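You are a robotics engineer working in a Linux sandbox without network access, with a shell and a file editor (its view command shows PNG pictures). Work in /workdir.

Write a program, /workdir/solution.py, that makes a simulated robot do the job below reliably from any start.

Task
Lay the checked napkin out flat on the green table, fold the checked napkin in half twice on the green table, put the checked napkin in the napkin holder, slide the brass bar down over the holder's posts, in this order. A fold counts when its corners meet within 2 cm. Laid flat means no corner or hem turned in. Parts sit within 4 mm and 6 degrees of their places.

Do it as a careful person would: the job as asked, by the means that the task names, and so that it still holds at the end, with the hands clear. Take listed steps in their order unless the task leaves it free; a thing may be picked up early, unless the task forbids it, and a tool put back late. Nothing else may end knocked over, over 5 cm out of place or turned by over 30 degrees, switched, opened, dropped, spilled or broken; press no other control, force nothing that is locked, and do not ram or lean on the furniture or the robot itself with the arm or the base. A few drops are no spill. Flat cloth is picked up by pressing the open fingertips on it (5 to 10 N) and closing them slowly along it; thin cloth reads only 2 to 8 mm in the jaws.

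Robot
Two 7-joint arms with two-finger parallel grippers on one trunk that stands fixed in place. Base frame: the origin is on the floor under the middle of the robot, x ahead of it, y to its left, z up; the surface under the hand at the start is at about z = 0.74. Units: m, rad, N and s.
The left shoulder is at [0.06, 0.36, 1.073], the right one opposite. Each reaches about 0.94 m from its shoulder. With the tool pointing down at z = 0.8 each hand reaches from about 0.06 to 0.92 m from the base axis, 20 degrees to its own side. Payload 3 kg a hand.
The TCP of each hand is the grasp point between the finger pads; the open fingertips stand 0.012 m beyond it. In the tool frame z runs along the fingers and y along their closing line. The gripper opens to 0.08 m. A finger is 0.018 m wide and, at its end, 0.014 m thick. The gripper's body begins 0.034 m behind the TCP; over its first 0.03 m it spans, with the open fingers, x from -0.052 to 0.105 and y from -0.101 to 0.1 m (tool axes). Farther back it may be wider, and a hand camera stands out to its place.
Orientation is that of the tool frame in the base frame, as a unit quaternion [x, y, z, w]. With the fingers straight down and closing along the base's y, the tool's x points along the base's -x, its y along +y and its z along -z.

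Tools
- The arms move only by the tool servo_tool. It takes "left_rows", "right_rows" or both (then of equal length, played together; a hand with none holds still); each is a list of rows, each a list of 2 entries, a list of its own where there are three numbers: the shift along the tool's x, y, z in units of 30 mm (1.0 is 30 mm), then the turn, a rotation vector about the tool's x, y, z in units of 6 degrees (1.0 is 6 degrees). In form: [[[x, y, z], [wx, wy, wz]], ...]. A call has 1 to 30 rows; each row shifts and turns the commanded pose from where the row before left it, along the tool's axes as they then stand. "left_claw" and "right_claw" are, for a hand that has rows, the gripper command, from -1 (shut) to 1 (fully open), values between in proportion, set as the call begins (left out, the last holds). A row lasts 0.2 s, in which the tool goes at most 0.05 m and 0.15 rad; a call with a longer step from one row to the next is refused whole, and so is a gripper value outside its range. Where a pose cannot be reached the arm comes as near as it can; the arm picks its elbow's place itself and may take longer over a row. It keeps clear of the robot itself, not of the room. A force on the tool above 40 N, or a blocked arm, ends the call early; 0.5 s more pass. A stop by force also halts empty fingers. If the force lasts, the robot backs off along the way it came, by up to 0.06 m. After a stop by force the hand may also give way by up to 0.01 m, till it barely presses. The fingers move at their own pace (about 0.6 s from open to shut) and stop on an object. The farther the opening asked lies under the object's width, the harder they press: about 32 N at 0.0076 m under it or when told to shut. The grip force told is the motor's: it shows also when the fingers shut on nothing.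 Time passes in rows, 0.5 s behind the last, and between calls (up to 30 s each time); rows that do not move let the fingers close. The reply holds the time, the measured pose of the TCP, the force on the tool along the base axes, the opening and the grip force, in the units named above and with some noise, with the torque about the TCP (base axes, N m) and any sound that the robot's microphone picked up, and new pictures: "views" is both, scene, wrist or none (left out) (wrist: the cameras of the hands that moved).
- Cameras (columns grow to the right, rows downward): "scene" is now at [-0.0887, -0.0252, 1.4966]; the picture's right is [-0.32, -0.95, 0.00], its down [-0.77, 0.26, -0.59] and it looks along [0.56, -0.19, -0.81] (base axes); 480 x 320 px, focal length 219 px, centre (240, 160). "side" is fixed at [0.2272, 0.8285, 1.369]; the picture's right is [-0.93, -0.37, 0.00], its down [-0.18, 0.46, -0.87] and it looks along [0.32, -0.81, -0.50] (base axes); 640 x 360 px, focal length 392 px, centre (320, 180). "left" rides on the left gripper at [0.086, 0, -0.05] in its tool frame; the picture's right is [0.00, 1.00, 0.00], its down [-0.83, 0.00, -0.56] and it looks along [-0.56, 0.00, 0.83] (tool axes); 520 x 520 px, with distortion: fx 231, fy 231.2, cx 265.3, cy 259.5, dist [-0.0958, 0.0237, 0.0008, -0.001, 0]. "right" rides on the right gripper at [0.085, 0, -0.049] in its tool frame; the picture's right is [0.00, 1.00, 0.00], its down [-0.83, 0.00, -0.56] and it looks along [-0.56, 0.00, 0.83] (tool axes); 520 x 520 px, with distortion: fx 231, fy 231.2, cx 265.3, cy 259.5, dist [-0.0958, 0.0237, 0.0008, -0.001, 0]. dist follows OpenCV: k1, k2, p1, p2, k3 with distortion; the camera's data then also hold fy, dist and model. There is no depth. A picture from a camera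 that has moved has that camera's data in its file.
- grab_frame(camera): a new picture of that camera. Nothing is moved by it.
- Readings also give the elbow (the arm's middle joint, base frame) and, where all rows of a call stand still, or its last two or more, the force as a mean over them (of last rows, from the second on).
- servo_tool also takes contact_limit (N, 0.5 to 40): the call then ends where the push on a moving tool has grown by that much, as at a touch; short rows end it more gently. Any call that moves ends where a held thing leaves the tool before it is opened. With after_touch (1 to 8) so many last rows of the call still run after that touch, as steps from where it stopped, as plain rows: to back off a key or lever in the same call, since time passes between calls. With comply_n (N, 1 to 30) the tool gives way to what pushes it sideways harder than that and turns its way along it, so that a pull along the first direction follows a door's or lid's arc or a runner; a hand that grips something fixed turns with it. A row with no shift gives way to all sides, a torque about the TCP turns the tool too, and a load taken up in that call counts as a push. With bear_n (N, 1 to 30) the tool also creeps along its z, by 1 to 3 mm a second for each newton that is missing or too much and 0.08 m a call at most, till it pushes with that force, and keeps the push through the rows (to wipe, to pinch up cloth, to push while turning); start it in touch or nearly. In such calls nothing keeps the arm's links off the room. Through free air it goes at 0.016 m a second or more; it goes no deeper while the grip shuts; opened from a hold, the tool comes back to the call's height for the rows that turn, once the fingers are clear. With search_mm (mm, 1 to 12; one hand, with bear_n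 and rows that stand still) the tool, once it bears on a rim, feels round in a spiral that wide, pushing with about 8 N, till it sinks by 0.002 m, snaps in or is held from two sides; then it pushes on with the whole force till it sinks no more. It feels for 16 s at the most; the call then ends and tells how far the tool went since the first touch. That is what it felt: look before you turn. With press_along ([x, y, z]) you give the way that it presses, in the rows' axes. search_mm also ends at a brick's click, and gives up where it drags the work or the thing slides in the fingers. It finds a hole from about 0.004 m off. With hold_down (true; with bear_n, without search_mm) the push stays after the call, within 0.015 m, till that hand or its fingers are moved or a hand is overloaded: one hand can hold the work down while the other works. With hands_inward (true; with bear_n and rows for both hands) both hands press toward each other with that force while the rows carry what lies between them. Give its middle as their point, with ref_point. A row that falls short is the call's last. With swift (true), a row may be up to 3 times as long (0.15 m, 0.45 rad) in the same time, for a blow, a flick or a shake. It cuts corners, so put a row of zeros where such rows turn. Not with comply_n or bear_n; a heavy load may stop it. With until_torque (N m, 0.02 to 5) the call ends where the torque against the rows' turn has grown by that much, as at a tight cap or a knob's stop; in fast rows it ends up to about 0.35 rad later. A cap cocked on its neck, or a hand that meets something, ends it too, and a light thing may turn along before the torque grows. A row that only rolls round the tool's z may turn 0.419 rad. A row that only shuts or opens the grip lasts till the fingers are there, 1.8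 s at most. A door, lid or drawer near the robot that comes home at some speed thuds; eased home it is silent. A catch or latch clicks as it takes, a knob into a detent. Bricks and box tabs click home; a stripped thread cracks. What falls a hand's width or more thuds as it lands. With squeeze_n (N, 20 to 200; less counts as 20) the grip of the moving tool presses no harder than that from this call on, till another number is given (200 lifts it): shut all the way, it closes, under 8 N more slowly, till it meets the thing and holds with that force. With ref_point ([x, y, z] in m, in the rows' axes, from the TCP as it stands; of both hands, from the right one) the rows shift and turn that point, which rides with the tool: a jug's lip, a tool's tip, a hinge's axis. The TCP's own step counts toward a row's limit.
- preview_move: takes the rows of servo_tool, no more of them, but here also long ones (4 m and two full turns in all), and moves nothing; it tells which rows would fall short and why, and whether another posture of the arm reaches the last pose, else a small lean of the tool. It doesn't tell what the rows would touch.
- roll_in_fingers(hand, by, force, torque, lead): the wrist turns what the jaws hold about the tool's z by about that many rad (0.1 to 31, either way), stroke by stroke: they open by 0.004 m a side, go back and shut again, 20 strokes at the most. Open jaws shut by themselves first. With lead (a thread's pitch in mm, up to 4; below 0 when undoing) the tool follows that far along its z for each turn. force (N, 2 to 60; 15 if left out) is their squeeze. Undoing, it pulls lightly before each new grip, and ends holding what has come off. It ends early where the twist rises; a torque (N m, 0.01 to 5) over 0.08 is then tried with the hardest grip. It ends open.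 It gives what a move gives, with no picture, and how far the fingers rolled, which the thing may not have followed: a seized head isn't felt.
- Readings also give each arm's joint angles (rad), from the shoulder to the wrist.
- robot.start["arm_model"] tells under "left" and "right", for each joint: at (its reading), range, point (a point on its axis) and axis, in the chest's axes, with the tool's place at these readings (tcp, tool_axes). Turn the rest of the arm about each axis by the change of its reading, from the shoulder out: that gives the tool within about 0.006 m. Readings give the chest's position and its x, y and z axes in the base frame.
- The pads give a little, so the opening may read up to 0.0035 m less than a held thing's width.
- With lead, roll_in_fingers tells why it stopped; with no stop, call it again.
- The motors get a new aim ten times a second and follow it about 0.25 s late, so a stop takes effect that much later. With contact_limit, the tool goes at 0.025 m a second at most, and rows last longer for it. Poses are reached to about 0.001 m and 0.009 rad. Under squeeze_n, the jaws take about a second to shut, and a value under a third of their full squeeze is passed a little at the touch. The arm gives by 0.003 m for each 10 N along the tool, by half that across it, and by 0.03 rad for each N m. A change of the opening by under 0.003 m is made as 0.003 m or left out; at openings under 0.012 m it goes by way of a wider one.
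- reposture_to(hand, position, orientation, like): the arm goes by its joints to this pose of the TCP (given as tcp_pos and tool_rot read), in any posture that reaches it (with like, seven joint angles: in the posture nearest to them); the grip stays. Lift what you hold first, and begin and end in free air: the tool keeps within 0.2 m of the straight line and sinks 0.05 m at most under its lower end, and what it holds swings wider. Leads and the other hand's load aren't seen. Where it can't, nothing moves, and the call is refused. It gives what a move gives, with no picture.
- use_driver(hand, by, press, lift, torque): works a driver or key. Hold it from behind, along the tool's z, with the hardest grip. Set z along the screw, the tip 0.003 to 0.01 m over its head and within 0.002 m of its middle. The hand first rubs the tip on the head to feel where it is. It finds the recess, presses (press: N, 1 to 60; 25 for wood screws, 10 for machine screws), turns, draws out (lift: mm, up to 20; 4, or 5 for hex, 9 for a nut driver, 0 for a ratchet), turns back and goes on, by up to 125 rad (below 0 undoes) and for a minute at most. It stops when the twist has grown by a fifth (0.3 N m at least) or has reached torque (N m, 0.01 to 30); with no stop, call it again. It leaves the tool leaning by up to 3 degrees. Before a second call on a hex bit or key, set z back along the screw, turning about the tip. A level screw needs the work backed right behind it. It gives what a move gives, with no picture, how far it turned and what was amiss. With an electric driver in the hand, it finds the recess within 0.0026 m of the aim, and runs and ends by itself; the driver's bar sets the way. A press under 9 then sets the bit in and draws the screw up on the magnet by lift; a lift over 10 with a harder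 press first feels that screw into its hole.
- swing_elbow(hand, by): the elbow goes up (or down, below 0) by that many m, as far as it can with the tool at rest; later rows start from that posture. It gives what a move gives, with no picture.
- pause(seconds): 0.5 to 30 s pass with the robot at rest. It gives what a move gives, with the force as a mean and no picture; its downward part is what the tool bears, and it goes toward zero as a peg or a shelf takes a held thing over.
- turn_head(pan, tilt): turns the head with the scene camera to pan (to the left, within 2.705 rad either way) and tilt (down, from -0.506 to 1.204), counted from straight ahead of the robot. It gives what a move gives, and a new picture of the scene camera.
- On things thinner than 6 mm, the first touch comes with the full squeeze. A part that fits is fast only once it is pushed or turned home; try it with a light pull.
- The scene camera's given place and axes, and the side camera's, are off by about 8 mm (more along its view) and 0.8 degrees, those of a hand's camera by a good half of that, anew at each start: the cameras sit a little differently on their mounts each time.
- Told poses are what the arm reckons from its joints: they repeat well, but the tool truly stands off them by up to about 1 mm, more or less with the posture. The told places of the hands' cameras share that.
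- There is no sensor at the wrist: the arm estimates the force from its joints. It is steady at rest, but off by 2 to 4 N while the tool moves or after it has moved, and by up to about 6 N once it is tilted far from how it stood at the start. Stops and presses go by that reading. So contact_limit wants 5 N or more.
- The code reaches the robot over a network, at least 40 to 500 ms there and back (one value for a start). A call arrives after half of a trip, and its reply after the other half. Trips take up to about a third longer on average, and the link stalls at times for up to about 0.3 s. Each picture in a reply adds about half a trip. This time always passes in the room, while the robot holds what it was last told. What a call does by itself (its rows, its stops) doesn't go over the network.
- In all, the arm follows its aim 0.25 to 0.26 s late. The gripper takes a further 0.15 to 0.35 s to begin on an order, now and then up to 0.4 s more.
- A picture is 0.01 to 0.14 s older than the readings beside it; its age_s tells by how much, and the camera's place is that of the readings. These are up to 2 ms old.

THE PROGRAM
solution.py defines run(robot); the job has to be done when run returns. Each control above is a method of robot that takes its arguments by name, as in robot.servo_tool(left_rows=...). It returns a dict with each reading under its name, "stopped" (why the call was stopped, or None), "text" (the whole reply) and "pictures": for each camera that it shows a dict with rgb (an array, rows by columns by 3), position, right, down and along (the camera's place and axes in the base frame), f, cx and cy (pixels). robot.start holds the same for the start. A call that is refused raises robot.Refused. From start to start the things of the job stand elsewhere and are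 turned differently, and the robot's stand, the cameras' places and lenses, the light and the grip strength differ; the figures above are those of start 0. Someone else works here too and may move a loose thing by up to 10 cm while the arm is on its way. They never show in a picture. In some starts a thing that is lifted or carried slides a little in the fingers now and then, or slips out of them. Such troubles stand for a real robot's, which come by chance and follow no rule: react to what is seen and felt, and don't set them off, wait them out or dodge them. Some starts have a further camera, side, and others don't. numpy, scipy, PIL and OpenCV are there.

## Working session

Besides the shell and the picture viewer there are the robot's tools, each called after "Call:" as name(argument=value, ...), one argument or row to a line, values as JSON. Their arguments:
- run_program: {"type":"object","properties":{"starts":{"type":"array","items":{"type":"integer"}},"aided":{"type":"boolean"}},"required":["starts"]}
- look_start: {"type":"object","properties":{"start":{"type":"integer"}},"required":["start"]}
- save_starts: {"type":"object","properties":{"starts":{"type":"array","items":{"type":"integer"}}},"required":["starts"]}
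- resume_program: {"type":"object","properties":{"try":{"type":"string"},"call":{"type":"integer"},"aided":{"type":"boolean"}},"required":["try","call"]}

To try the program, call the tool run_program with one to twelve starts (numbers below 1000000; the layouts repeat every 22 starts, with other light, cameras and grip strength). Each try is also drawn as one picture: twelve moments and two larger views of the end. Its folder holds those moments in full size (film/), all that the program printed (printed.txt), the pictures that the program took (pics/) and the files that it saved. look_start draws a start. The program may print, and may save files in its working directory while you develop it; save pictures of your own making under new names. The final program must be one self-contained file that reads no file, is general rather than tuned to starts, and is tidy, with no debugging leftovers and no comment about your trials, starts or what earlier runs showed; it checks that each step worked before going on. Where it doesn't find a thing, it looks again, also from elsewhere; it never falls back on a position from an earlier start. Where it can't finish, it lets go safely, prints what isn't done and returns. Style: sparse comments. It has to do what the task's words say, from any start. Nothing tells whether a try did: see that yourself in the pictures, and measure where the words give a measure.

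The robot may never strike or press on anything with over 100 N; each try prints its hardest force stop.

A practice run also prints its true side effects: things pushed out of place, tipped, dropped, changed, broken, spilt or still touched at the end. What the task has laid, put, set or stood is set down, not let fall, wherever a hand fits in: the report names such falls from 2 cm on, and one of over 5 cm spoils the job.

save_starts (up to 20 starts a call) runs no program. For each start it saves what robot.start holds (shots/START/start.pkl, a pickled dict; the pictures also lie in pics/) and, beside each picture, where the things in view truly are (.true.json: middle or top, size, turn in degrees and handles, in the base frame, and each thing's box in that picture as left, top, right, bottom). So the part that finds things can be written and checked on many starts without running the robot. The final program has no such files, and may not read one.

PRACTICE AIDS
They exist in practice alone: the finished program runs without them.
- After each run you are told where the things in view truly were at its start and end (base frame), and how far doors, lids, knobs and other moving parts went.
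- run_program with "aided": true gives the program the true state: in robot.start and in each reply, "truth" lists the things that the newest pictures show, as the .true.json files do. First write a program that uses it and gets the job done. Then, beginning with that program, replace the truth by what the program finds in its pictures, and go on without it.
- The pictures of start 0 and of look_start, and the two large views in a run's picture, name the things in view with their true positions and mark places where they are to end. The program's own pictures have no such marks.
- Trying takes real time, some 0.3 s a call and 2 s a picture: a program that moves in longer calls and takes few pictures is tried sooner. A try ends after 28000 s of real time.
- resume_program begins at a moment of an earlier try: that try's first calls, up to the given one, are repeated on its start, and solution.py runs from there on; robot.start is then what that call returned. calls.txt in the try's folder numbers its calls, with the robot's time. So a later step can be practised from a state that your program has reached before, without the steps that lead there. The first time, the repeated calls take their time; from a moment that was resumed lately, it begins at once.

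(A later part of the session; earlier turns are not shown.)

```bash
cd /workdir; sed -n 740,1513p solution.py
```

```text
        points = np.vstack(points + [self.bar[0] + np.outer(np.linspace(-0.135, 0.135, 20), xyz(towards(self.bar[1]), 0))])
        for p, rot in poses:
            x, y, z = rot.inv().apply(points - p).T
            body = (z < -0.029) & (((abs(x + 0.008) < 0.05) & (abs(y) < 0.106)) | ((x > 0) & (x < 0.111) & (abs(y) < 0.022)))
            if (body | ((z < 0.016) & (abs(x) < 0.016) & (abs(y) < 0.058))).any():
                return False
        return True

    def fits(self, ways):
        """Tells whether the arms can go these ways without meeting anything."""
        return all(map(self.is_clear, self.bot.paths(ways, 0.012, 8).values())) and self.bot.can(ways)


def table_edge(view, xy, way):
    """Where the table ends, followed this way from a place on it."""
    ray = xy + np.outer(np.arange(0, 0.4, 0.001), way)
    band = ray[:, None] + np.outer(np.linspace(-0.15, 0.15, 100), left_of(way))
    rgb, seen = view.sample(np.dstack([band, np.full(band.shape[:2], TABLE)]))
    red, blue, _ = view.tints(cv2.blur(rgb, (3, 3)))
    green = (seen & (abs(red) < 0.1) & (abs(blue) < 0.12)).mean(1) > 0.25
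    return ray[::-1][ndimage.binary_opening(green, iterations=15)[::-1].argmax()]


# Farther out, the left wrist would have to lean so much that it met the holder's post, or its camera the table.
LOW_REACH = 0.837
# After so many seconds no new attempt is begun.
PATIENCE = 7800


class Cloth(Station):
    """The ways to handle cloth. Grips give, for each hand, the fingertips' place and the rotation."""

    def __init__(self, robot):
        super().__init__(robot)
        self.missed, self.unloaded = [], {}

    def grip(self, hand, xy, yaw, partner=None, slide=0):
        """The grip at this place, or None if the hand can't set both fingertips down there and then slide so far."""
        rot = stance(hand, xyz(xy, self.surface(xy) + 0.012), yaw, partner)
        if xy[0] < self.front + 0.02 or abs(rot.apply([0, 1, 0])[2]) > 0.03 or norm(yaw_lean(rot)[1]) > 28:
            return None
        return (np.array(xy), rot) if self.is_clear([(tip_at(p, self.surface(xy), rot), rot) for p in (xy, xy + slide)]) else None

    def single_grip(self, xy, closing, hand="right"):
        yaw = either_way(hand, xy, closing)
        return self.grip(hand, xy, yaw) or self.grip(hand, xy, comfortable(hand, xy, yaw + 180))

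    def double_grip(self, ends, shape=None, slide=0, slack=0):
        """Grips at both ends that close across the line between them, within slack degrees, with the cameras facing apart
        where they can. Given the outline, they may shift a little to get a hold."""
        chord = heading(ends[1] - ends[0])
        if not -135 < chord < -20 or norm(ends[1] - SHOULDER["right"]) < 0.39:
            return None
        grips = {}
        for hand, end, other, yaws in zip(HANDS, ends, ends[::-1], ((chord, chord - 180), (chord + 180, chord))):
            for yaw in (comfortable(hand, end, yaw + off) for off in sorted(range(-slack, slack + 1, 15), key=abs) for yaw in yaws):
                if not grips.get(hand) and abs(wrap(yaw - chord, 180)) < slack + 5 and self.grip(hand, end, yaw, other, slide):
                    grips[hand] = self.grip(hand, shape.bite(end, yaw + 90) if shape else end, yaw, other)
            if not grips.get(hand):
                return None
        return grips if not shape or norm(grips["left"][0] - grips["right"][0]) > 0.16 else None

    def over(self, grips, *heights):
        return {hand: [(tip_at(xy, self.surface(xy) + z, rot), rot) for z in heights] for hand, (xy, rot) in grips.items()}

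    def approach(self, grips):
        return self.arcs({hand: way[0] for hand, way in self.over(grips, 0.06).items()})

    def reachable(self, grips):
        return bool(grips) and self.fits({hand: self.approach(grips)[hand] + way for hand, way in self.over(grips, 0.004).items()})

    def touch(self, grips, opening, force):
        arrived = self.bot.move(self.approach(grips), **claws(grips, opening))
        if arrived:
            self.bot.move(self.over(grips, 0.02, 0.011), step=0.03)
            self.press(grips, force)
        return arrived

    def press(self, grips, force):
        """Sets the fingertips on the cloth with this force."""
        bot = self.bot
        bot.move(self.over(grips, 0.0075))
        self.unloaded = {hand: bot.roll(hand) for hand in grips}
        bot.move({hand: (bot.pos(hand) - (0.005 + 0.00025 * force) * UP, None) for hand in grips}, step=0.003)
        self.balance(grips, force, 7)

    def balance(self, hands, force, tries):
        """Makes each hand press with this force, and rolls it until both its fingers bear alike."""
        bot = self.bot
        for _ in range(tries):
            rolls = {hand: bot.roll(hand) - self.unloaded[hand] for hand in hands}
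            if all(abs(force - bot.force(hand)[2]) < 1 + 0.1 * force and abs(rolls[hand]) < 0.0012 for hand in hands):
                break
            self.unloaded = {hand: bot.roll(hand) for hand in hands}
            bot.move({hand: (bot.pos(hand) + self.sink(hand, force), bot.rot(hand) * Rot.from_rotvec([-rolls[hand], 0, 0]))
                      for hand in hands}, step=0.002)

    def holds(self, hands, least=0.0008):
        return all(self.bot.gap(hand) > least for hand in hands)

    def pinch(self, grips, gaps=(BITE,), force=12, anchor=(0, 0), least=0.0008):
        """Gathers cloth between the fingertips, closing through these gaps, and lifts it a little.
        With an anchor, a level direction, the finger on that side stays put while the other one comes to it."""
        bot, anchor = self.bot, xyz(anchor, 0)
        if not self.touch(grips, gaps[0], force):
            self.missed += [xy for xy, _ in grips.values()]
            return False
        for wider, gap in zip(gaps, [*gaps[1:], 0]):
            shifts = np.outer((0.3, 0.7, 1, 1) if anchor.any() else [0], anchor) * (wider - max(gap, 0.004)) / 2
            if not bot.shift(grips, *shifts, **claws(grips, gap)):
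                bot.move({hand: (bot.pos(hand) + self.sink(hand, force), None) for hand in grips})
            if gap:
                self.balance(grips, force, 3)
        for _ in range(3):
            if any(bot.gap(hand) > 0.008 for hand in grips):
                bot.jaws(grips, 0)
        held = self.holds(grips, least)
        bot.shift(grips, held * (0.03 * UP + 0.02 * anchor), step=0.01)
        if held and self.holds(grips):
            self.missed = []
            return True
        self.missed += [xy for hand, (xy, _) in grips.items() if not self.holds([hand], least)]
        bot.move(self.over(grips, 0.006), step=0.01)
        self.let_go(grips, gaps[0])
        return False

    def let_go(self, hands, opening=0.07, away=(0, 0)):
        self.bot.jaws(hands, opening)
        self.bot.shift(hands, xyz(away, 0) * 0.015 + 0.01 * UP, xyz(away, 0) * 0.03 + 0.05 * UP, step=0.02)

    def stroke(self, grips, opening, shift, turn=0):
        """Presses the fingertips on the cloth and slides it over the table."""
        bot = self.bot
        if self.touch(grips, opening, 10):
            self.napkin = self.napkin + shift / 2
            goals = {hand: (bot.pos(hand) + xyz(shift, 0), level(turn) * bot.rot(hand)) for hand in grips}
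            if not bot.move(goals, step=0.02, turn=6):
                bot.move({hand: [(xyz(bot.pos(hand), p[2] + 0.001), None), (p + 0.001 * UP, rot)] for hand, (p, rot) in goals.items()},
                         step=0.012, turn=4)
            bot.shift(grips, 0.05 * UP, step=0.025)

    def sink(self, hand, force):
        """The shift that makes the hand press with this force."""
        return -np.clip(0.00025 * (force - self.bot.force(hand)[2]), -0.004, 0.004) * UP

    def smooth(self, grips, way):
        """Sets the shut fingertips down and opens them: one holds the cloth, while the other strokes it this way."""
        bot, force, steps = self.bot, 6, 12
        grips = {hand: (xy, tipped(2 * way) * rot) for hand, (xy, rot) in grips.items()}
        if not bot.move(self.approach(grips), **claws(grips, 0.004)):
            return
        bot.move(self.over(grips, 0.02, 0.012), step=0.012)
        self.press(grips, force)
        for opening in np.linspace(0.004, 0.08, steps + 1)[1:]:
            bot.move({hand: [(bot.pos(hand) + self.sink(hand, force) + xyz(0.038 / steps * part * way, 0), None) for part in (0.7, 1)]
                      for hand in grips}, **claws(grips, opening))
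        bot.shift(grips, 0.05 * UP)

    def smooth_at(self, xy, way):
        """Smooths from this place on with the right hand, and tells whether it reaches."""
        grip = self.single_grip(xy, heading(way))
        if not grip or not self.single_grip(xy + 0.04 * way, heading(way)):
            return False
        self.go(self.alone("right"))
        self.smooth({"right": grip}, way)
        return True

    def chord(self):
        return (self.bot.tips("right") - self.bot.tips("left"))[:2]

    def abreast(self, stations):
        """Ways for both hands through stations: the left fingertips' place and height, the heading to the right ones,
        and perhaps a lean."""
        ways = {hand: [] for hand in HANDS}
        for left, z, across, *lean in stations:
            ends = left, left + norm(self.chord()) * towards(across)
            for hand, xy, other in zip(HANDS, ends, ends[::-1]):
                yaw = yaw_lean(self.bot.rot(hand))[0] + across - heading(self.chord())
                rot = tipped(*lean) * stance(hand, xyz(xy, TABLE + z + 0.012), comfortable(hand, xy, yaw), other)
                ways[hand].append((tip_at(xy, TABLE + z, rot), rot))
        return ways

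    def carry(self, stations, step):
        return self.bot.move(self.abreast(stations), step=step)

    def lay(self, ways, step):
        """Goes down these ways; after a stop it still goes on to their ends, so that nothing is let go from high up."""
        if not self.bot.move(ways, step=step):
            self.bot.move({hand: way[-1] for hand, way in ways.items()}, step=step)

    def first_fitting(self, plans):
        """The first of these lists of stations that both hands can go through, or else the last, which is the most modest."""
        within = (plan for plan in plans if all(z > 0.05 or norm(xy - SHOULDER["left"]) < LOW_REACH for xy, z, *_ in plan))
        return next((plan for plan in within if self.fits(self.abreast(plan))), plans[-1])


class Flattening(Cloth):
    """Opens the napkin step by step: by one tip while no hem shows, then by the ends of a hem."""

    def __init__(self, robot):
        super().__init__(robot)
        self.deadline = time.monotonic() + PATIENCE
        self.shape, self.released, self.trailing = None, [], np.zeros(2)

    def doubt(self, xy):
        return sum(norm(xy - other) < 0.015 for other in self.missed)

    def corners(self, shape):
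        """Near left, near right, far right and far left."""
        return shape.corners(-U - W)

    def best_tip(self, hand, shape, tips):
        """The most promising grip for this hand alone, with the score of its tip, or None."""
        options = []
        middle = [dict(at=shape.centre - 0.045 * towards(a), inward=towards(a), score=-1) for a in (0, 45, 90, 135)]
        for tip in tips + middle:
            closing = heading(tip["inward"])
            grip = self.single_grip(shape.bite(tip["at"] + 0.045 * tip["inward"], closing), closing, hand)
            if grip:
                cramped = max(0.43 - norm(grip[0] - SHOULDER[hand]), 0)
                worth = tip["score"] + 3 * norm(tip["at"] - shape.centre) - 0.5 * self.doubt(grip[0]) - 5 * cramped
                options.append((worth - 0.7 * tip.get("held", 0), grip, tip["score"]))
        return max(options, key=lambda option: option[0])[1:] if options else None

    def trail(self, shape, tips):
        """Lifts the napkin by one tip and lays it down trailing, with its lowest corner on the track.
        What only the left hand reaches, it brings to the track."""
        bot, way, tail = self.bot, towards(-68), self.track(0.19, 0.015)
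        hand = "right" if self.best_tip("right", shape, tips) else "left"
        if not self.best_tip(hand, shape, tips):
            raise Failed("the napkin lies out of reach")
        grip, score = self.best_tip(hand, shape, tips)
        self.go(self.alone(hand))
        if not self.pinch({hand: grip}):
            return
        stations = ((-0.12, 0.47), (0.01, 0.37), (0.26, 0.09), (0.35, 0.03), (0.39, 0.017))
        stations = stations if hand == "right" else ((-0.05, 0.47), (0.04, 0.35), (0.04, 0.04))
        poses = [(p, stance(hand, p, 25 if hand == "right" else ACROSS)) for p in (xyz(tail + s * way, TABLE + z) for s, z in stations)]
        bot.move({hand: [(bot.pos(hand) + (0.2 if shape.centre[1] < tail[1] else 0.35) * UP, None), poses[0]]})
        self.lay({hand: poses[1:]}, 0.035)
        self.released, self.trailing = [(bot.pos(hand)[:2], score)], np.zeros(2)
        self.let_go([hand], away=way)
        self.napkin = tail + 0.2 * way

    def pairs(self, shape, tips, insets, diagonals=False):
        """Ways to hold the napkin in two hands, the most promising first; insets are the grips' distances from a hem."""
        offers = []
        for a, b, odds in shape.hems(tips):
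            along = unit(b["at"] - a["at"])
            odds -= (1.5 if shape.share > 0.6 else 0.5) * (left_of(along) @ self.trailing)
            offers.append((a, b, odds, [(0.024, inset) for inset in insets]))
        for a, b in itertools.combinations(tips if diagonals else [], 2):
            if norm(b["at"] - a["at"]) > 0.32:
                offers.append((a, b, 2 * (a["score"] + b["score"]) + 10 * min(norm(b["at"] - a["at"]), 0.4) - 7.5, [(0.04, 0)]))
        pairs = []
        for a, b, odds, places in sorted(offers, key=lambda offer: -offer[2])[:8]:
            along = unit(b["at"] - a["at"])
            for short, inset in places:
                ends = [(tip["at"] + short * sense * along + inset * left_of(along), tip["score"]) for tip, sense in ((a, 1), (b, -1))]
                ends, scores = zip(*sorted(ends, key=lambda end: end[0] @ towards(-75)))
                grips = self.double_grip(ends, shape, slack=30)
                if grips:
                    odds -= 1.5 * sum(self.doubt(xy) for xy, _ in grips.values())
                    break
            body = 1 if (ends[1] - ends[0]) @ along > 0 else -1
            pairs.append(dict(odds=odds, ends=ends, scores=scores, grips=grips, hem=inset > 0, body=body))
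        return sorted(pairs, key=lambda pair: -pair["odds"] - 1.2 * bool(pair["grips"]))

    def raise_taut(self, height, most):
        """Lifts what both hands hold and draws the right hand away until it is taut."""
        bot, left, clear = self.bot, self.bot.tips("left")[:2], self.track(0.2, 0)
        self.carry([(left + 0.3 * (clear - left), 0.4 * height, heading(self.chord())), (clear, height, ACROSS)], 0.045)
        out = xyz(unit(self.chord()), 0)
< truncated lines 274-499 >
...ine is half a napkin wide and this long, with no layer standing out."""
        short, long = map(norm, shape.sides())
        return (0.155 < short < SIDE / 2 + 0.019 + slack and length - 0.02 < long < length + 0.021 + slack
                and shape.area > 0.88 * (short - slack) * long)

    def ironed(self, length, out):
        """The outline of the napkin folded to this length, once its rucks are stroked out, away from the crease; else None."""
        for share in (0.8, 0.3, 0.5, 0.85, 0.15, None):
            shape = self.survey()
            rucks = shape.rucks(0.018, 0.0004)
            if not len(rucks):
                return shape if self.is_folded(shape, length) else None
            if not share or not self.is_folded(shape, length, 0.02):
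                return None
            spot = rucks[np.argsort(rucks @ left_of(out))[int(share * len(rucks))]]
            way = unit(spot - shape.centre + 0.3 * out)
            behind = ((spot - rucks) @ way)[abs(cross(rucks - spot, way)) < 0.012]
            if not self.smooth_at(shape.inside(spot - (behind[behind < 0.06].max() + 0.03) * way, way, 0.018), way):
                return None

    def shove(self, hand, shape, crease, goal, turn):
        """Slides the folded napkin's middle to the goal and turns it, with the fingertips in line with its crease."""
        middle = shape.box().mean(0)
        self.go(self.alone(hand))
        rot = tool(either_way(hand, (middle + goal) / 2, crease + turn / 2) - turn / 2)
        self.stroke({hand: (middle, rot)}, 0.08, goal - middle, turn)
        self.napkin = goal

    def end_grips(self, shape):
        """Grips across the strip's near end, the places on that end before them, and the direction of its open side."""
        left, right, _, far = self.corners(shape)
        side = [shape.inside(left + share * (far - left), left_of(unit(left - far)), 0) for share in (0.08, 0.92)]
        along = unit(side[1] - side[0])
        edge = [shape.inside(p, along, 0) for p in (left - 0.022 * left_of(along), right + 0.016 * left_of(along))]
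        grips = self.double_grip([p + np.mean(END) * along for p in edge], slide=np.ptp(END) / 2 * along)
        return self.reachable(grips) and (grips, edge, along)

    def fold_over(self, shape, grips, edge, along):
        """Pushes the strip's near end against the inner fingers, so that both layers rise in one loop, and lays it on the far end."""
        if not self.pinch(grips, np.arange(np.ptp(END), 0.012, -0.012), 16, along):
            return False
        lengths = np.clip([norm(shape.inside(p + SIDE * along, -along, 0) - p) for p in edge], SIDE - 0.004, SIDE + 0.016)
        half, held, across = lengths[0] / 2, END[1], heading(self.chord())
        turn = wrap(heading(self.chord() + (lengths[1] - lengths[0]) * along) - across)
        top, end = half - held - 0.015, 2 * half - held + 0.005
        way = ((held + 0.045, 0.05, 0), (half - 0.02, top, 0), (half + 0.02, top, 0), (end - 0.035, 0.05, 0.5), (end, 0.013, 1))
        for lean in (15, 12, 9, 6, 3, 0):
            ways = self.abreast([(edge[0] + s * along, z, across + turn * s / end, -lean * part * along) for s, z, part in way])
            if self.bot.can({hand: [*poses, (poses[-1][0] + xyz(0.004 * along, 0), None)] for hand, poses in ways.items()}):
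                break
        self.lay(ways, 0.02)
        self.napkin = np.mean(edge, 0) + 1.5 * half * along
        grips = {hand: (self.bot.tips(hand)[:2] - 0.025 * along, tipped(lean * along) * self.bot.rot(hand)) for hand in HANDS}
        self.let_go(HANDS, 0.03, away=along)
        self.open_loop(grips, along)
        return True

    def open_loop(self, grips, along):
        """Strokes out the loop that the fingers have left in the upper layers, just beyond these grips."""
        left, out = grips["left"][0], unit(along + left_of(along))
        self.smooth_at(left - 0.04 * along, along)
        if self.reachable(grips):
            self.smooth(grips, along)
        else:
            for xy, _ in grips.values():
                self.smooth_at(xy, along)
        self.smooth_at(left + 0.054 * along - 0.03 * out, out)

    def ends_meet(self):
        """Tells whether the twice folded napkin lies smooth, with its open side hardly longer than half a hem."""
        shape = self.ironed(SIDE / 2, U)
        if not shape:
            return False
        near, _, _, far = self.corners(shape)
        along = unit(far - near)
        a, b = (shape.inside(p - 0.02 * left_of(along), way, 0) for p, way in ((near, along), (far, -along)))
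        return norm(b - a) < SIDE / 2 + 0.013

    def fold_strip(self):
        """Slides the strip to where both hands reach both its ends, and folds it. Tells whether that was done."""
        bearing = heading(self.in_holder(0.113, -0.125) - SHOULDER["left"]) - 3.5
        place, axis = SHOULDER["left"] + 0.87 * towards(bearing), bearing + 85
        for _ in range(7):
            shape = self.ironed(SIDE, self.trailing)
            if not shape:
                break
            crease = heading(shape.sides()[1])
            turn = wrap(axis - crease - 45, 180) + 45
            grips = abs(turn) < 4 and norm(shape.box().mean(0) - place) < 0.016 and self.end_grips(shape)
            if not grips:
                self.shove("right", shape, crease, place, turn)
                self.trailing = -W
            elif self.fold_over(shape, *grips):
                return True
        return False

    def fold_twice(self):
        self.done = 0
        grips = self.flatten(self.midline_grips)
        self.done = 1
        return self.fold_along_middle(grips) and self.fold_strip() and self.ends_meet()

    def stow(self, facing):
        """Slides the napkin, whose last fold faces this way, out over the table's left end and takes it from there."""
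        self.find_holder()
        for _ in range(10):
            shape = self.ironed(SIDE / 2, -towards(facing))
            if not shape:
                return False
            self.done = 2
            middle, facing = shape.box().mean(0), facing + wrap(heading(shape.sides()[1]) - facing, 90)
            (x, y), turn = self.holder_xy(middle), float(np.clip(wrap(90 - facing), -90, 90))
            if y < -0.06 or abs(turn) > 8:
                goal = self.in_holder(0.25, 0 if x > 0.22 else min(y, -0.28))
                self.shove("right" if y < 0.06 else "left", shape, facing + 90, goal, turn)
                facing += turn
                continue
            edge = np.array([self.in_holder(0.225, 0)[0], table_edge(shape.view, self.in_holder(0.26, 0.17), Y)[1]])
            depth = norm(shape.inside(middle + SIDE / 4 * towards(facing), -towards(facing), 0) - middle)
            self.shove("left", shape, facing + 90, edge + (OVERHANG - depth) * Y, turn)
            if self.clamp(edge) and self.bring():
                return self.lies_in_holder()
        return False

    def clamp(self, edge):
        """Grips the fold that stands out over this place on the table's left end, with one finger above it and one below."""
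        bot, rot = self.bot, tool(180, -80 * Y)
        p = xyz(edge + 0.005 * Y, TABLE + 0.004) - rot.apply(0.012 * UP)
        way = [(p + xyz(s * Y, z), tool(180, -lean * Y)) for s, z, lean in ((0.02, 0.16, 40), (0.06, 0.06, 80), (0.045, 0, 80))]
        bot.move({"left": way}, **claws(["left"], 0.08))
        if bot.move({"left": (p, rot)}, step=0.008, contact_limit=8):
            for opening in (0.05, 0.025, 0):
                bot.jaws(["left"], opening)
        if not 0.0008 < bot.gap("left") < 0.02:
            bot.jaws(["left"], 0.08)
            bot.move({"left": way[::-1]}, step=0.02)
            return False
        up = (0, 0.02, 70), (0.01, 0.06, 45), (0.04, 0.125, 15), (0.11, 0.19, 0)
        bot.move({"left": [(p + xyz(-s * Y, z), tool(180, -lean * Y)) for s, z, lean in up]}, step=0.015, turn=5)
        return self.holds(["left"])

    def bring(self):
        """Draws what hangs from the left hand in over the holder's far wall, which combs its layers straight, and lays it down."""
        bot, ahead, way = self.bot, towards(self.holder[1] + 90), []
        for x, z, lean in ((0.2, 0.165, 0), (0.17, 0.138, 0), (0.08, 0.135, 0), (0.05, 0.11, 8),
                           (0.01, 0.075, 18), (-0.035, 0.035, 27), (-0.06, 0.014, 30)):
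            rot = tool(self.holder[1] - 180, -lean * ahead)
            way.append((tip_at(self.in_holder(x, 0), FLOOR + z, rot), rot))
        bot.move({"left": way[0]}, step=0.025)
        self.napkin = bot.pos("left")[:2]
        if not self.holds(["left"]):
            return False
        self.lay({"left": way[1:]}, 0.015)
        bot.jaws(["left"], 0.016)
        bot.shift(["left"], xyz(0.012 * ahead, 0.002), xyz(0.03 * ahead, 0.016), xyz(0.04 * ahead, 0.07), step=0.008)
        self.napkin = self.in_holder(0, 0)
        return True

    def lies_in_holder(self):
        """Tells whether the napkin's checks form a smooth square between the holder's walls."""
        self.look_again()
        shape = self.outline(self.holder[0][:2], 0.32)
        if not shape.found:
            return False
        short, long = map(norm, shape.sides())
        farthest = max(abs(self.holder_xy(xy)).max() for xy in shape.line)
        return short > 0.147 and long < 0.178 and farthest < INSIDE + 0.004 and not len(shape.rucks(0.004, 0.0002))

    def bar_in_hand(self, view, expected):
        """The pose of the bar's top face in the tool's axes, measured near the expected one; None if it isn't there."""
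        p, rot = self.bot.pos("right"), self.bot.rot("right")
        pose = self.bot.gap("right") > 0.02 and find_held_bar(view, p + rot.apply(expected[0]), rot * expected[1])
        return pose and (rot.inv().apply(pose[0] - p), rot.inv() * pose[1])

    def draw_bar_back(self, shift):
        """Slides the bar away from the holder, with the fingertips on its top."""
        bot, (top, angle) = self.bot, self.bar
        rot = tool(either_way("right", top, angle))
        bot.move(self.arcs({"right": (tip_at(top, top[2] + 0.015, rot), rot)}), **claws(["right"], 0.06))
        if not bot.shift(["right"], -0.022 * UP, step=0.005, contact_limit=6):
            bot.shift(["right"], 0 * UP, 0 * UP, shift, step=0.004, bear_n=12)
        bot.shift(["right"], 0.05 * UP)

    def take_bar(self):
        """Grasps the bar so that the hand's camera sees one of its holes, and gives its pose in the hand, or None."""
        bot, (top, angle) = self.bot, self.bar
        rot = tool(angle, -16 * towards(angle))
        p = tip_at(top[:2] - 0.028 * towards(angle), top[2] - 0.012, rot)
        bot.move(self.arcs({"right": (p + 0.025 * UP, rot)}), **claws(["right"], 0.042))
        bot.move({"right": (p, rot)}, step=0.005, contact_limit=8)
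        held = None
        if norm(bot.pos("right") - p) < 0.005:
            bot.jaws(["right"], 0)
            held = rot.inv().apply(top - bot.pos("right")), rot.inv() * level(angle)
            post_in_hole = norm(top[:2] - POST * towards(angle) - self.in_holder(0, -POST)) < 0.01
            held = held if post_in_hole else self.bar_in_hand(bot.view("right"), held)
        return held

    def bar_to(self, held, xy, z, angle):
        """The hand's pose that puts the top face of the held bar there."""
        rot = level(angle) * held[1].inv()
        return xyz(xy, z) - rot.apply(held[0]), rot

    def thread_bar(self, taken):
        """Slides the held bar down over the posts, or else puts it back where it lay."""
        bot, above, (home, angle) = self.bot, POST_TOP + 0.024, self.bar
        stations = [(home, above + 0.025, angle), (self.holder[0], above + 0.025, self.holder[1])]
        if self.holder_xy(home)[0] < -0.12 and abs(angle - self.holder[1]) < 25:
            low = ((-0.05, SEATED + 0.012), (-0.035, above + 0.004), (0, above + 0.004))
            stations = [(home, SEATED + 0.012, angle)] + [(self.in_holder(x, 0), z, self.holder[1]) for x, z in low]
        way = [self.bar_to(taken, *station) for station in stations]
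        bot.move({"right": way}, step=0.025, turn=4)
        for x, y in ((0, 0), (0, 0), (0, 0.002), (0, -0.002), (0.002, 0), (-0.002, 0)):
            view = bot.view("right")
            held = self.bar_in_hand(view, taken)
            pos, rot, agrees = HOLDER.fit(view, self.holder[0], level(self.holder[1]), LYING)
            if not held or agrees.mean() < 0.3:
                break
            self.holder = pos, heading(rot.apply([1, 0, 0]))
            hover, seat = (self.bar_to(held, self.in_holder(x, y), z, self.holder[1]) for z in (above, SEATED - 0.002))
            if not bot.move({"right": hover}, step=0.005, turn=2, contact_limit=9):
                continue
            bot.move({"right": seat}, step=0.005, contact_limit=9)
            if bot.pos("right")[2] < seat[0][2] + 0.01 or bot.gap("right") < 0.02:
                return
            bot.move({"right": (hover[0] + 0.02 * UP, None)}, step=0.01)
        if bot.gap("right") > 0.02:
            bot.move({"right": way[::-1]}, step=0.02, turn=4)
            bot.move({"right": self.bar_to(taken, home, home[2] - 0.003, angle)}, step=0.005, contact_limit=8)

    def seat_bar(self):
        for _ in range(12):
            self.find_holder()
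            self.find_bar()
            (x, y), z = self.holder_xy(self.bar[0]), self.bar[0][2]
            if abs(x) < 0.006 and abs(y) < 0.008 and z < SEATED + 0.008 and abs(self.bar[1] - self.holder[1]) < 2.5:
                return
            if z < RIM and 0.113 < abs(x) < 0.156:
                self.draw_bar_back(xyz(self.in_holder(0.165 * np.sign(x), y) - self.bar[0][:2], 0))
                continue
            held = self.take_bar()
            if held:
                self.thread_bar(held)
            self.let_go(["right"], 0.042)
        raise Failed("the bar did not go over the posts")

    def work(self):
        self.find_layout()
        while not (self.fold_twice() and self.stow(heading(-U))):
            if time.monotonic() > self.deadline:
                raise Failed("the folds did not hold")
            self.look_again()
        self.done = 3
        self.seat_bar()
        self.done = 4

    def withdraw(self):
        """Sets down whatever the hands hold and takes them clear."""
        bot = self.bot
        for hand in HANDS:
            if 0.0008 < bot.gap(hand) < 0.03:
                bot.move({hand: (xyz(bot.pos(hand), TABLE + 0.016), None)}, step=0.005, contact_limit=8)
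                self.let_go([hand], 0.05)
        bot.move({hand: (xyz(bot.pos(hand), max(bot.pos(hand)[2], TABLE + 0.2)), None) for hand in HANDS})


STEPS = ("laying the napkin flat", "folding it twice", "putting it in the holder", "sliding the bar over the posts")


def run(robot):
    job = Job(robot)
    try:
        job.work()
    except (Failed, robot.Refused) as trouble:
        print(f"Stopped: {trouble}. Not done: {', '.join(STEPS[job.done:])}.")
    job.withdraw()
```

```bash
cd /workdir; sed -n 1013,1240p solution.py; for s in 102 106 107; do ls runs/133_start$s/pics | grep png | tail -22 | tr '\n' ' '; echo; done; ls runs/133_start102; nproc
```

```text
        if most > norm(self.chord()) and self.holds(HANDS):
            if not bot.shift(["right"], out * (most - norm(self.chord())), step=0.01, contact_limit=6):
                bot.shift(["right"], -0.01 * out)

    def spread(self, pair, opened, body):
        """Hangs the napkin between both hands and lays it down, trailing toward the far end (body 1) or the near end (-1)."""
        if not self.pinch(pair["grips"], (0.045 if opened else BITE,)):
            return False
        height = 0.29 if opened else 0.35
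        self.raise_taut(height, 0.32 if opened else 0.41)
        way = ((0, height, 0), (0.025, height - 0.035, 0))
        if opened:
            way += ((0.21, 0.09, 12), (0.315, 0.07, 25), (0.285, 0.035, 22), (0.272, 0.013, 8))
        else:
            way += ((0.27, 0.085, 0), (0.35, 0.04, 0), (0.41, 0.025, 0), (0.44, 0.008, 0))
        spans = (0.01, 0.44), (0.01, 0.42), (0.04, 0.44), (0.01, 0.395), (0.05, 0.41), (0.01, 0.37), (0.04, 0.37), (0.09, 0.36)
        plans = [[(self.track(np.interp(s, (0, 0.44), span[::-body]), across), max(z, low), ACROSS, -body * lean * U) for s, z, lean in way]
                 for span in spans for low in (0, 0.025) for across in (0.04, 0.055, 0.032, 0.024)]
        stations = self.first_fitting(plans)
        self.carry(stations[:1], 0.035)
        self.lay(self.abreast(stations[1:]), 0.025)
        self.released = [(self.bot.pos(hand)[:2], score) for hand, score in zip(HANDS, pair["scores"])]
        self.let_go(HANDS, 0.06, away=body * U if opened else -body * U)
        self.trailing = body * U
        self.napkin = stations[-1][0] + 0.14 * W + 0.08 * body * U
        return True

    def on_hem(self, way, *shares):
        """Places at these shares of the length, from the left, of the hem that lies this way along the track."""
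        corners = self.corners(self.shape)
        left, right = corners[:2] if way @ U < 0 else corners[:1:-1]
        return [self.shape.inside(left + share * (right - left), -way, 0) for share in shares]

    def drag(self, way):
        """Draws a hem on with both hands, if they reach."""
        ends = [xy + 0.005 * way for xy in self.on_hem(way, 0.11, 0.83)]
        for length, aside in ((0.11, 0), (0.11, 0.02), (0.095, 0), (0.095, 0.02), (0.095, 0.035), (0.08, 0.02)):
            shift = length * way - aside * W
            goals = self.double_grip([xy + shift for xy in ends], slide=-shift, slack=15)
            grips = goals and {hand: (xy - shift, rot) for hand, (xy, rot) in goals.items()}
            if self.reachable(goals) and self.reachable(grips):
                self.stroke(grips, 0.004, shift)
                return True
        return False

    def pull(self, xy, shift, closing, opening):
        """Draws the napkin on with the right hand alone, and tells whether it reaches."""
        grip = self.single_grip(xy, closing)
        if not grip or not self.single_grip(xy + shift, closing):
            return False
        self.go(self.alone("right"))
        self.stroke({"right": grip}, opening, shift)
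        return True

    def brush(self):
        """Strokes the blunt corners outward, which opens those that are turned over on top."""
        shape = self.shape
        for corner, sharp in zip(shape.box(), shape.sharp(shape.box(), 0.035)):
            out = unit(corner - shape.box().mean(0))
            edge = shape.inside(corner, -out, 0)
            if not sharp:
                self.smooth_at(edge - (min(norm(corner - edge), 0.04) + 0.025) * out, out)

    def even_out(self):
        """The moves after spreading: the leading hem is drawn on, which pulls out the pleat that the grips have left,
        and the trailing hem is drawn back; a long way back unrolls what is tucked under at the leading one."""
        way, self.released = -self.trailing, []
        for first in (True, False):
            if self.shape.share < (0.58 if first else 0.8):
                return
            if self.drag(way):
                yield
            elif first:
                self.pull(self.on_hem(way, 0.1)[0] + 0.005 * way, 0.1 * way, heading(way), 0.004)
                yield
                left, right = self.on_hem(way, 0.1, 0.9)
                self.pull(right + 0.005 * way, np.clip((left - right) @ way, 0.04, 0.12) * way, heading(way), 0.004)
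                yield
            again = first and not self.is_unfolded(self.shape)
            if self.shape.share > 0.8:
                self.pull(self.on_hem(-way, 0.5)[0] + 0.002 * way, -(0.14 if again else 0.06) * way, ACROSS, 0.08)
                yield
            if self.shape.share > 0.9 and not all(self.shape.sharp(self.corners(self.shape))):
                self.brush()
                yield
            if not again:
                return

    def turn_over(self):
        """Lays the napkin on its other face, so that what was tucked under comes on top."""
        for pair in self.pairs(self.shape, self.shape.tips(), [0.04])[:3]:
            if self.reachable(pair["grips"]):
                return self.spread(pair, False, -pair["body"])
        return False

    def fetch(self, shape, pair):
        """Draws the napkin over the table by one end of the pair, until both hands can reach the pair."""
        for distance, i, turn in itertools.product(np.arange(0.04, 0.3, 0.03), (0, 1), (0, -20, 20, -40, 40, -60, 60, -80, 80)):
            xy, other = pair["ends"][i], pair["ends"][1 - i]
            out, axle = heading(xy - shape.centre), xy + 1.33 * (shape.centre - xy)
            goal = xy + distance * towards(out + turn)
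            swing = wrap(heading(goal - axle) - out)
            follower = goal + norm(other - xy) * towards(heading(other - xy) + swing)
            if not (-0.01 < (goal - self.near) @ W < 0.04 and 0.05 < (goal - self.near) @ U < 0.36
                    and -115 < heading(follower - goal) < -35 and self.double_grip([goal, follower])):
                continue
            closing = heading(other - xy) + 90
            grip = self.single_grip(shape.bite(xy, closing), closing)
            if not grip or self.doubt(grip[0]):
                continue
            way = unit(goal - xy)
            if shape.share > 0.7 and self.pull(shape.inside(xy + 0.06 * way, -way, 0) + 0.002 * way, goal - xy, heading(way), 0.004):
                self.released = []
            elif self.pinch({"right": grip}):
                rot = tool(comfortable("right", goal, yaw_lean(grip[1])[0] + swing))
                self.lay(self.over({"right": (goal, rot)}, 0.015, 0.006), 0.02)
                self.released, self.trailing = [(goal, pair["scores"][i])], np.zeros(2)
                self.let_go(["right"], away=unit(goal - axle))
                self.napkin = shape.centre + goal - xy
            return True
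        return False

    def is_unfolded(self, shape):
        """Tells whether all checks show along all four hems."""
        corners, counts = self.corners(shape), []
        for a, b in zip(corners, np.roll(corners, -1, 0)):
            along = unit(b - a)
            counts.append(shape.halfway(*(shape.inside(p + 0.03 * left_of(along), way, 0) for p, way in ((a, along), (b, -along))))[1])
        return min(counts) > SIDE / CHECK - 0.5

    def is_flat(self, shape):
        corners = self.corners(shape)
        sides = np.linalg.norm(corners - np.roll(corners, 1, 0), axis=1)
        diagonals = np.linalg.norm(corners[:2] - corners[2:], axis=1)
        return (shape.share > 0.965 and sides.min() > 0.305 and diagonals.min() > 0.441
                and all(shape.sharp(corners)) and self.is_unfolded(shape))

    def moves(self):
        """Makes one move each time it is resumed; self.shape is the outline at that time."""
        stale, best, flawed = 0, 0, 0
        while True:
            shape, tips = self.shape, self.shape.tips()
            for xy, score in self.released if tips else ():
                tip = min(tips, key=lambda tip: norm(tip["at"] - xy) - 0.3 * norm(tip["at"] - shape.centre))
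                tip.update(score=max(tip["score"], 0.8 * score), held=True)
            if shape.share > best + 0.08:
                stale, best = min(stale, 1), shape.share
            opened, spread = shape.share > 0.55, False
            least = (-3.5 if stale < 7 and flawed < 2 else 9) if opened else (-3, -2.5, -1.5, 0, 9)[min(stale, 4)]
            for pair in self.pairs(shape, tips, (0.057, 0.07, 0.04) if opened else (0.04,), not stale and shape.share < 0.62)[:5]:
                if pair["odds"] < least:
                    continue
                if self.reachable(pair["grips"]):
                    opened &= pair["hem"]
                    spread = self.spread(pair, opened, pair["body"] if opened else -1)
                elif pair["odds"] < -1 or not self.fetch(shape, pair):
                    continue
                stale += 1
                break
            else:
                self.trail(shape, tips)
                stale, best, flawed = 0, 0, 0
            yield
            if spread and opened:
                yield from self.even_out()
                flawed += self.shape.share > 0.88
                if self.shape.share > 0.88 and flawed == 1 and self.turn_over():
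                    yield

    def flatten(self, usable):
        """Goes on until the napkin lies flat and usable gives something for its outline, which is then returned."""
        moves = self.moves()
        while True:
            self.shape = self.survey()
            result = self.is_flat(self.shape) and usable(self.shape)
            if result:
                return result
            if time.monotonic() > self.deadline:
                raise Failed("the napkin did not come to lie flat")
            next(moves)


# How far inside the strip's end the outer and the inner finger stand for the second fold.
END = -0.004, 0.051
# How far that fold is slid out over the table's end to be gripped.
OVERHANG = 0.032


class Job(Flattening):
    def __init__(self, robot):
        super().__init__(robot)
        self.done = 0

    def midline_grips(self, shape):
        """Grips near both ends of the line that halves the napkin across the track. The line is skewed against the cloth's
        shear, and so that the layer that will be inside the second fold gets the shorter way round it."""
        corners, ends = self.corners(shape), []
        shear = wrap(heading(np.dot((-1, -1, 1, 1), corners)) - heading(np.dot((-1, 1, 1, -1), corners)) - 90)
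        skew = np.clip(0.0013 + 0.00075 * shear, -0.0012, 0.0032)
        for near, far, sense in zip(corners[:2], corners[:1:-1], (-1, 1)):
            along = unit(far - near)
            inward = sense * left_of(along)
            a, b = (shape.inside(p + 0.035 * inward, way, 0) for p, way in ((near, along), (far, -along)))
            middle, count = shape.halfway(a, b)
            middle = (middle if abs(count - SIDE / CHECK) < 0.8 else (a + b) / 2) + (0.0025 + sense * skew) * along
            ends.append(shape.inside(middle - 0.02 * inward, inward, 0) + 0.035 * inward)
        grips = self.double_grip(ends)
        return grips if self.reachable(grips) else None

    def fold_along_middle(self, grips):
        """Pinches the napkin up along its middle, so that its halves hang together, and lays them down."""
        if not self.pinch(grips, gaps=(0.045,), force=14):
            return False
        way = ((0, 0.19), (0.03, 0.155), (0.09, 0.11), (0.17, 0.06), (0.22, 0.035), (0.25, 0.022), (0.27, 0.013))
        up = grips["left"][0], 0.19, heading(self.chord())
        stations = self.first_fitting([[up] + [(self.track(top - s, 0.04), z, ACROSS) for s, z in way] for top in (0.42, 0.4, 0.38, 0.35)])
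        self.carry(stations[:2], 0.03)
        self.bot.call("pause", seconds=1)
        self.lay(self.abreast(stations[2:]), 0.02)
        self.napkin = stations[-1][0] + self.chord() / 2 + 0.07 * U
        self.let_go(HANDS, 0.04)
        self.released, self.trailing = [], U
        return True

    def is_folded(self, shape, length, slack=0):
        """Tells whether the outline is half a napkin wide and this long, with no layer standing out."""
        short, long = map(norm, shape.sides())
        return (0.155 < short < SIDE / 2 + 0.019 + slack and length - 0.02 < long < length + 0.021 + slack
262_right.png 280_right.png 303_right.png 319_right.png 332_right.png 353_right.png 362_right.png 468_right.png 470_right.png 473_right.png 483_right.png 493_right.png 517_right.png 519_right.png 521_right.png 523_right.png 525_right.png 529_right.png 531_right.png 537_right.png 539_right.png 541_right.png 
769_right.png 779_right.png 803_right.png 805_right.png 807_right.png 809_right.png 811_right.png 813_right.png 826_right.png 849_right.png 851_right.png 863_right.png 889_right.png 910_right.png 928_right.png 940_right.png 942_right.png 956_right.png 958_right.png 977_right.png 987_right.png 996_right.png 
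848_right.png 850_right.png 852_right.png 854_right.png 858_right.png 860_right.png 865_right.png 867_right.png 869_right.png 873_right.png 875_right.png 879_right.png 881_right.png 885_right.png 887_right.png 891_right.png 893_right.png 897_right.png 899_right.png 906_right.png 908_right.png 910_right.png 
calls.txt
film
film.png
pics
printed.txt
solution.py
2
```

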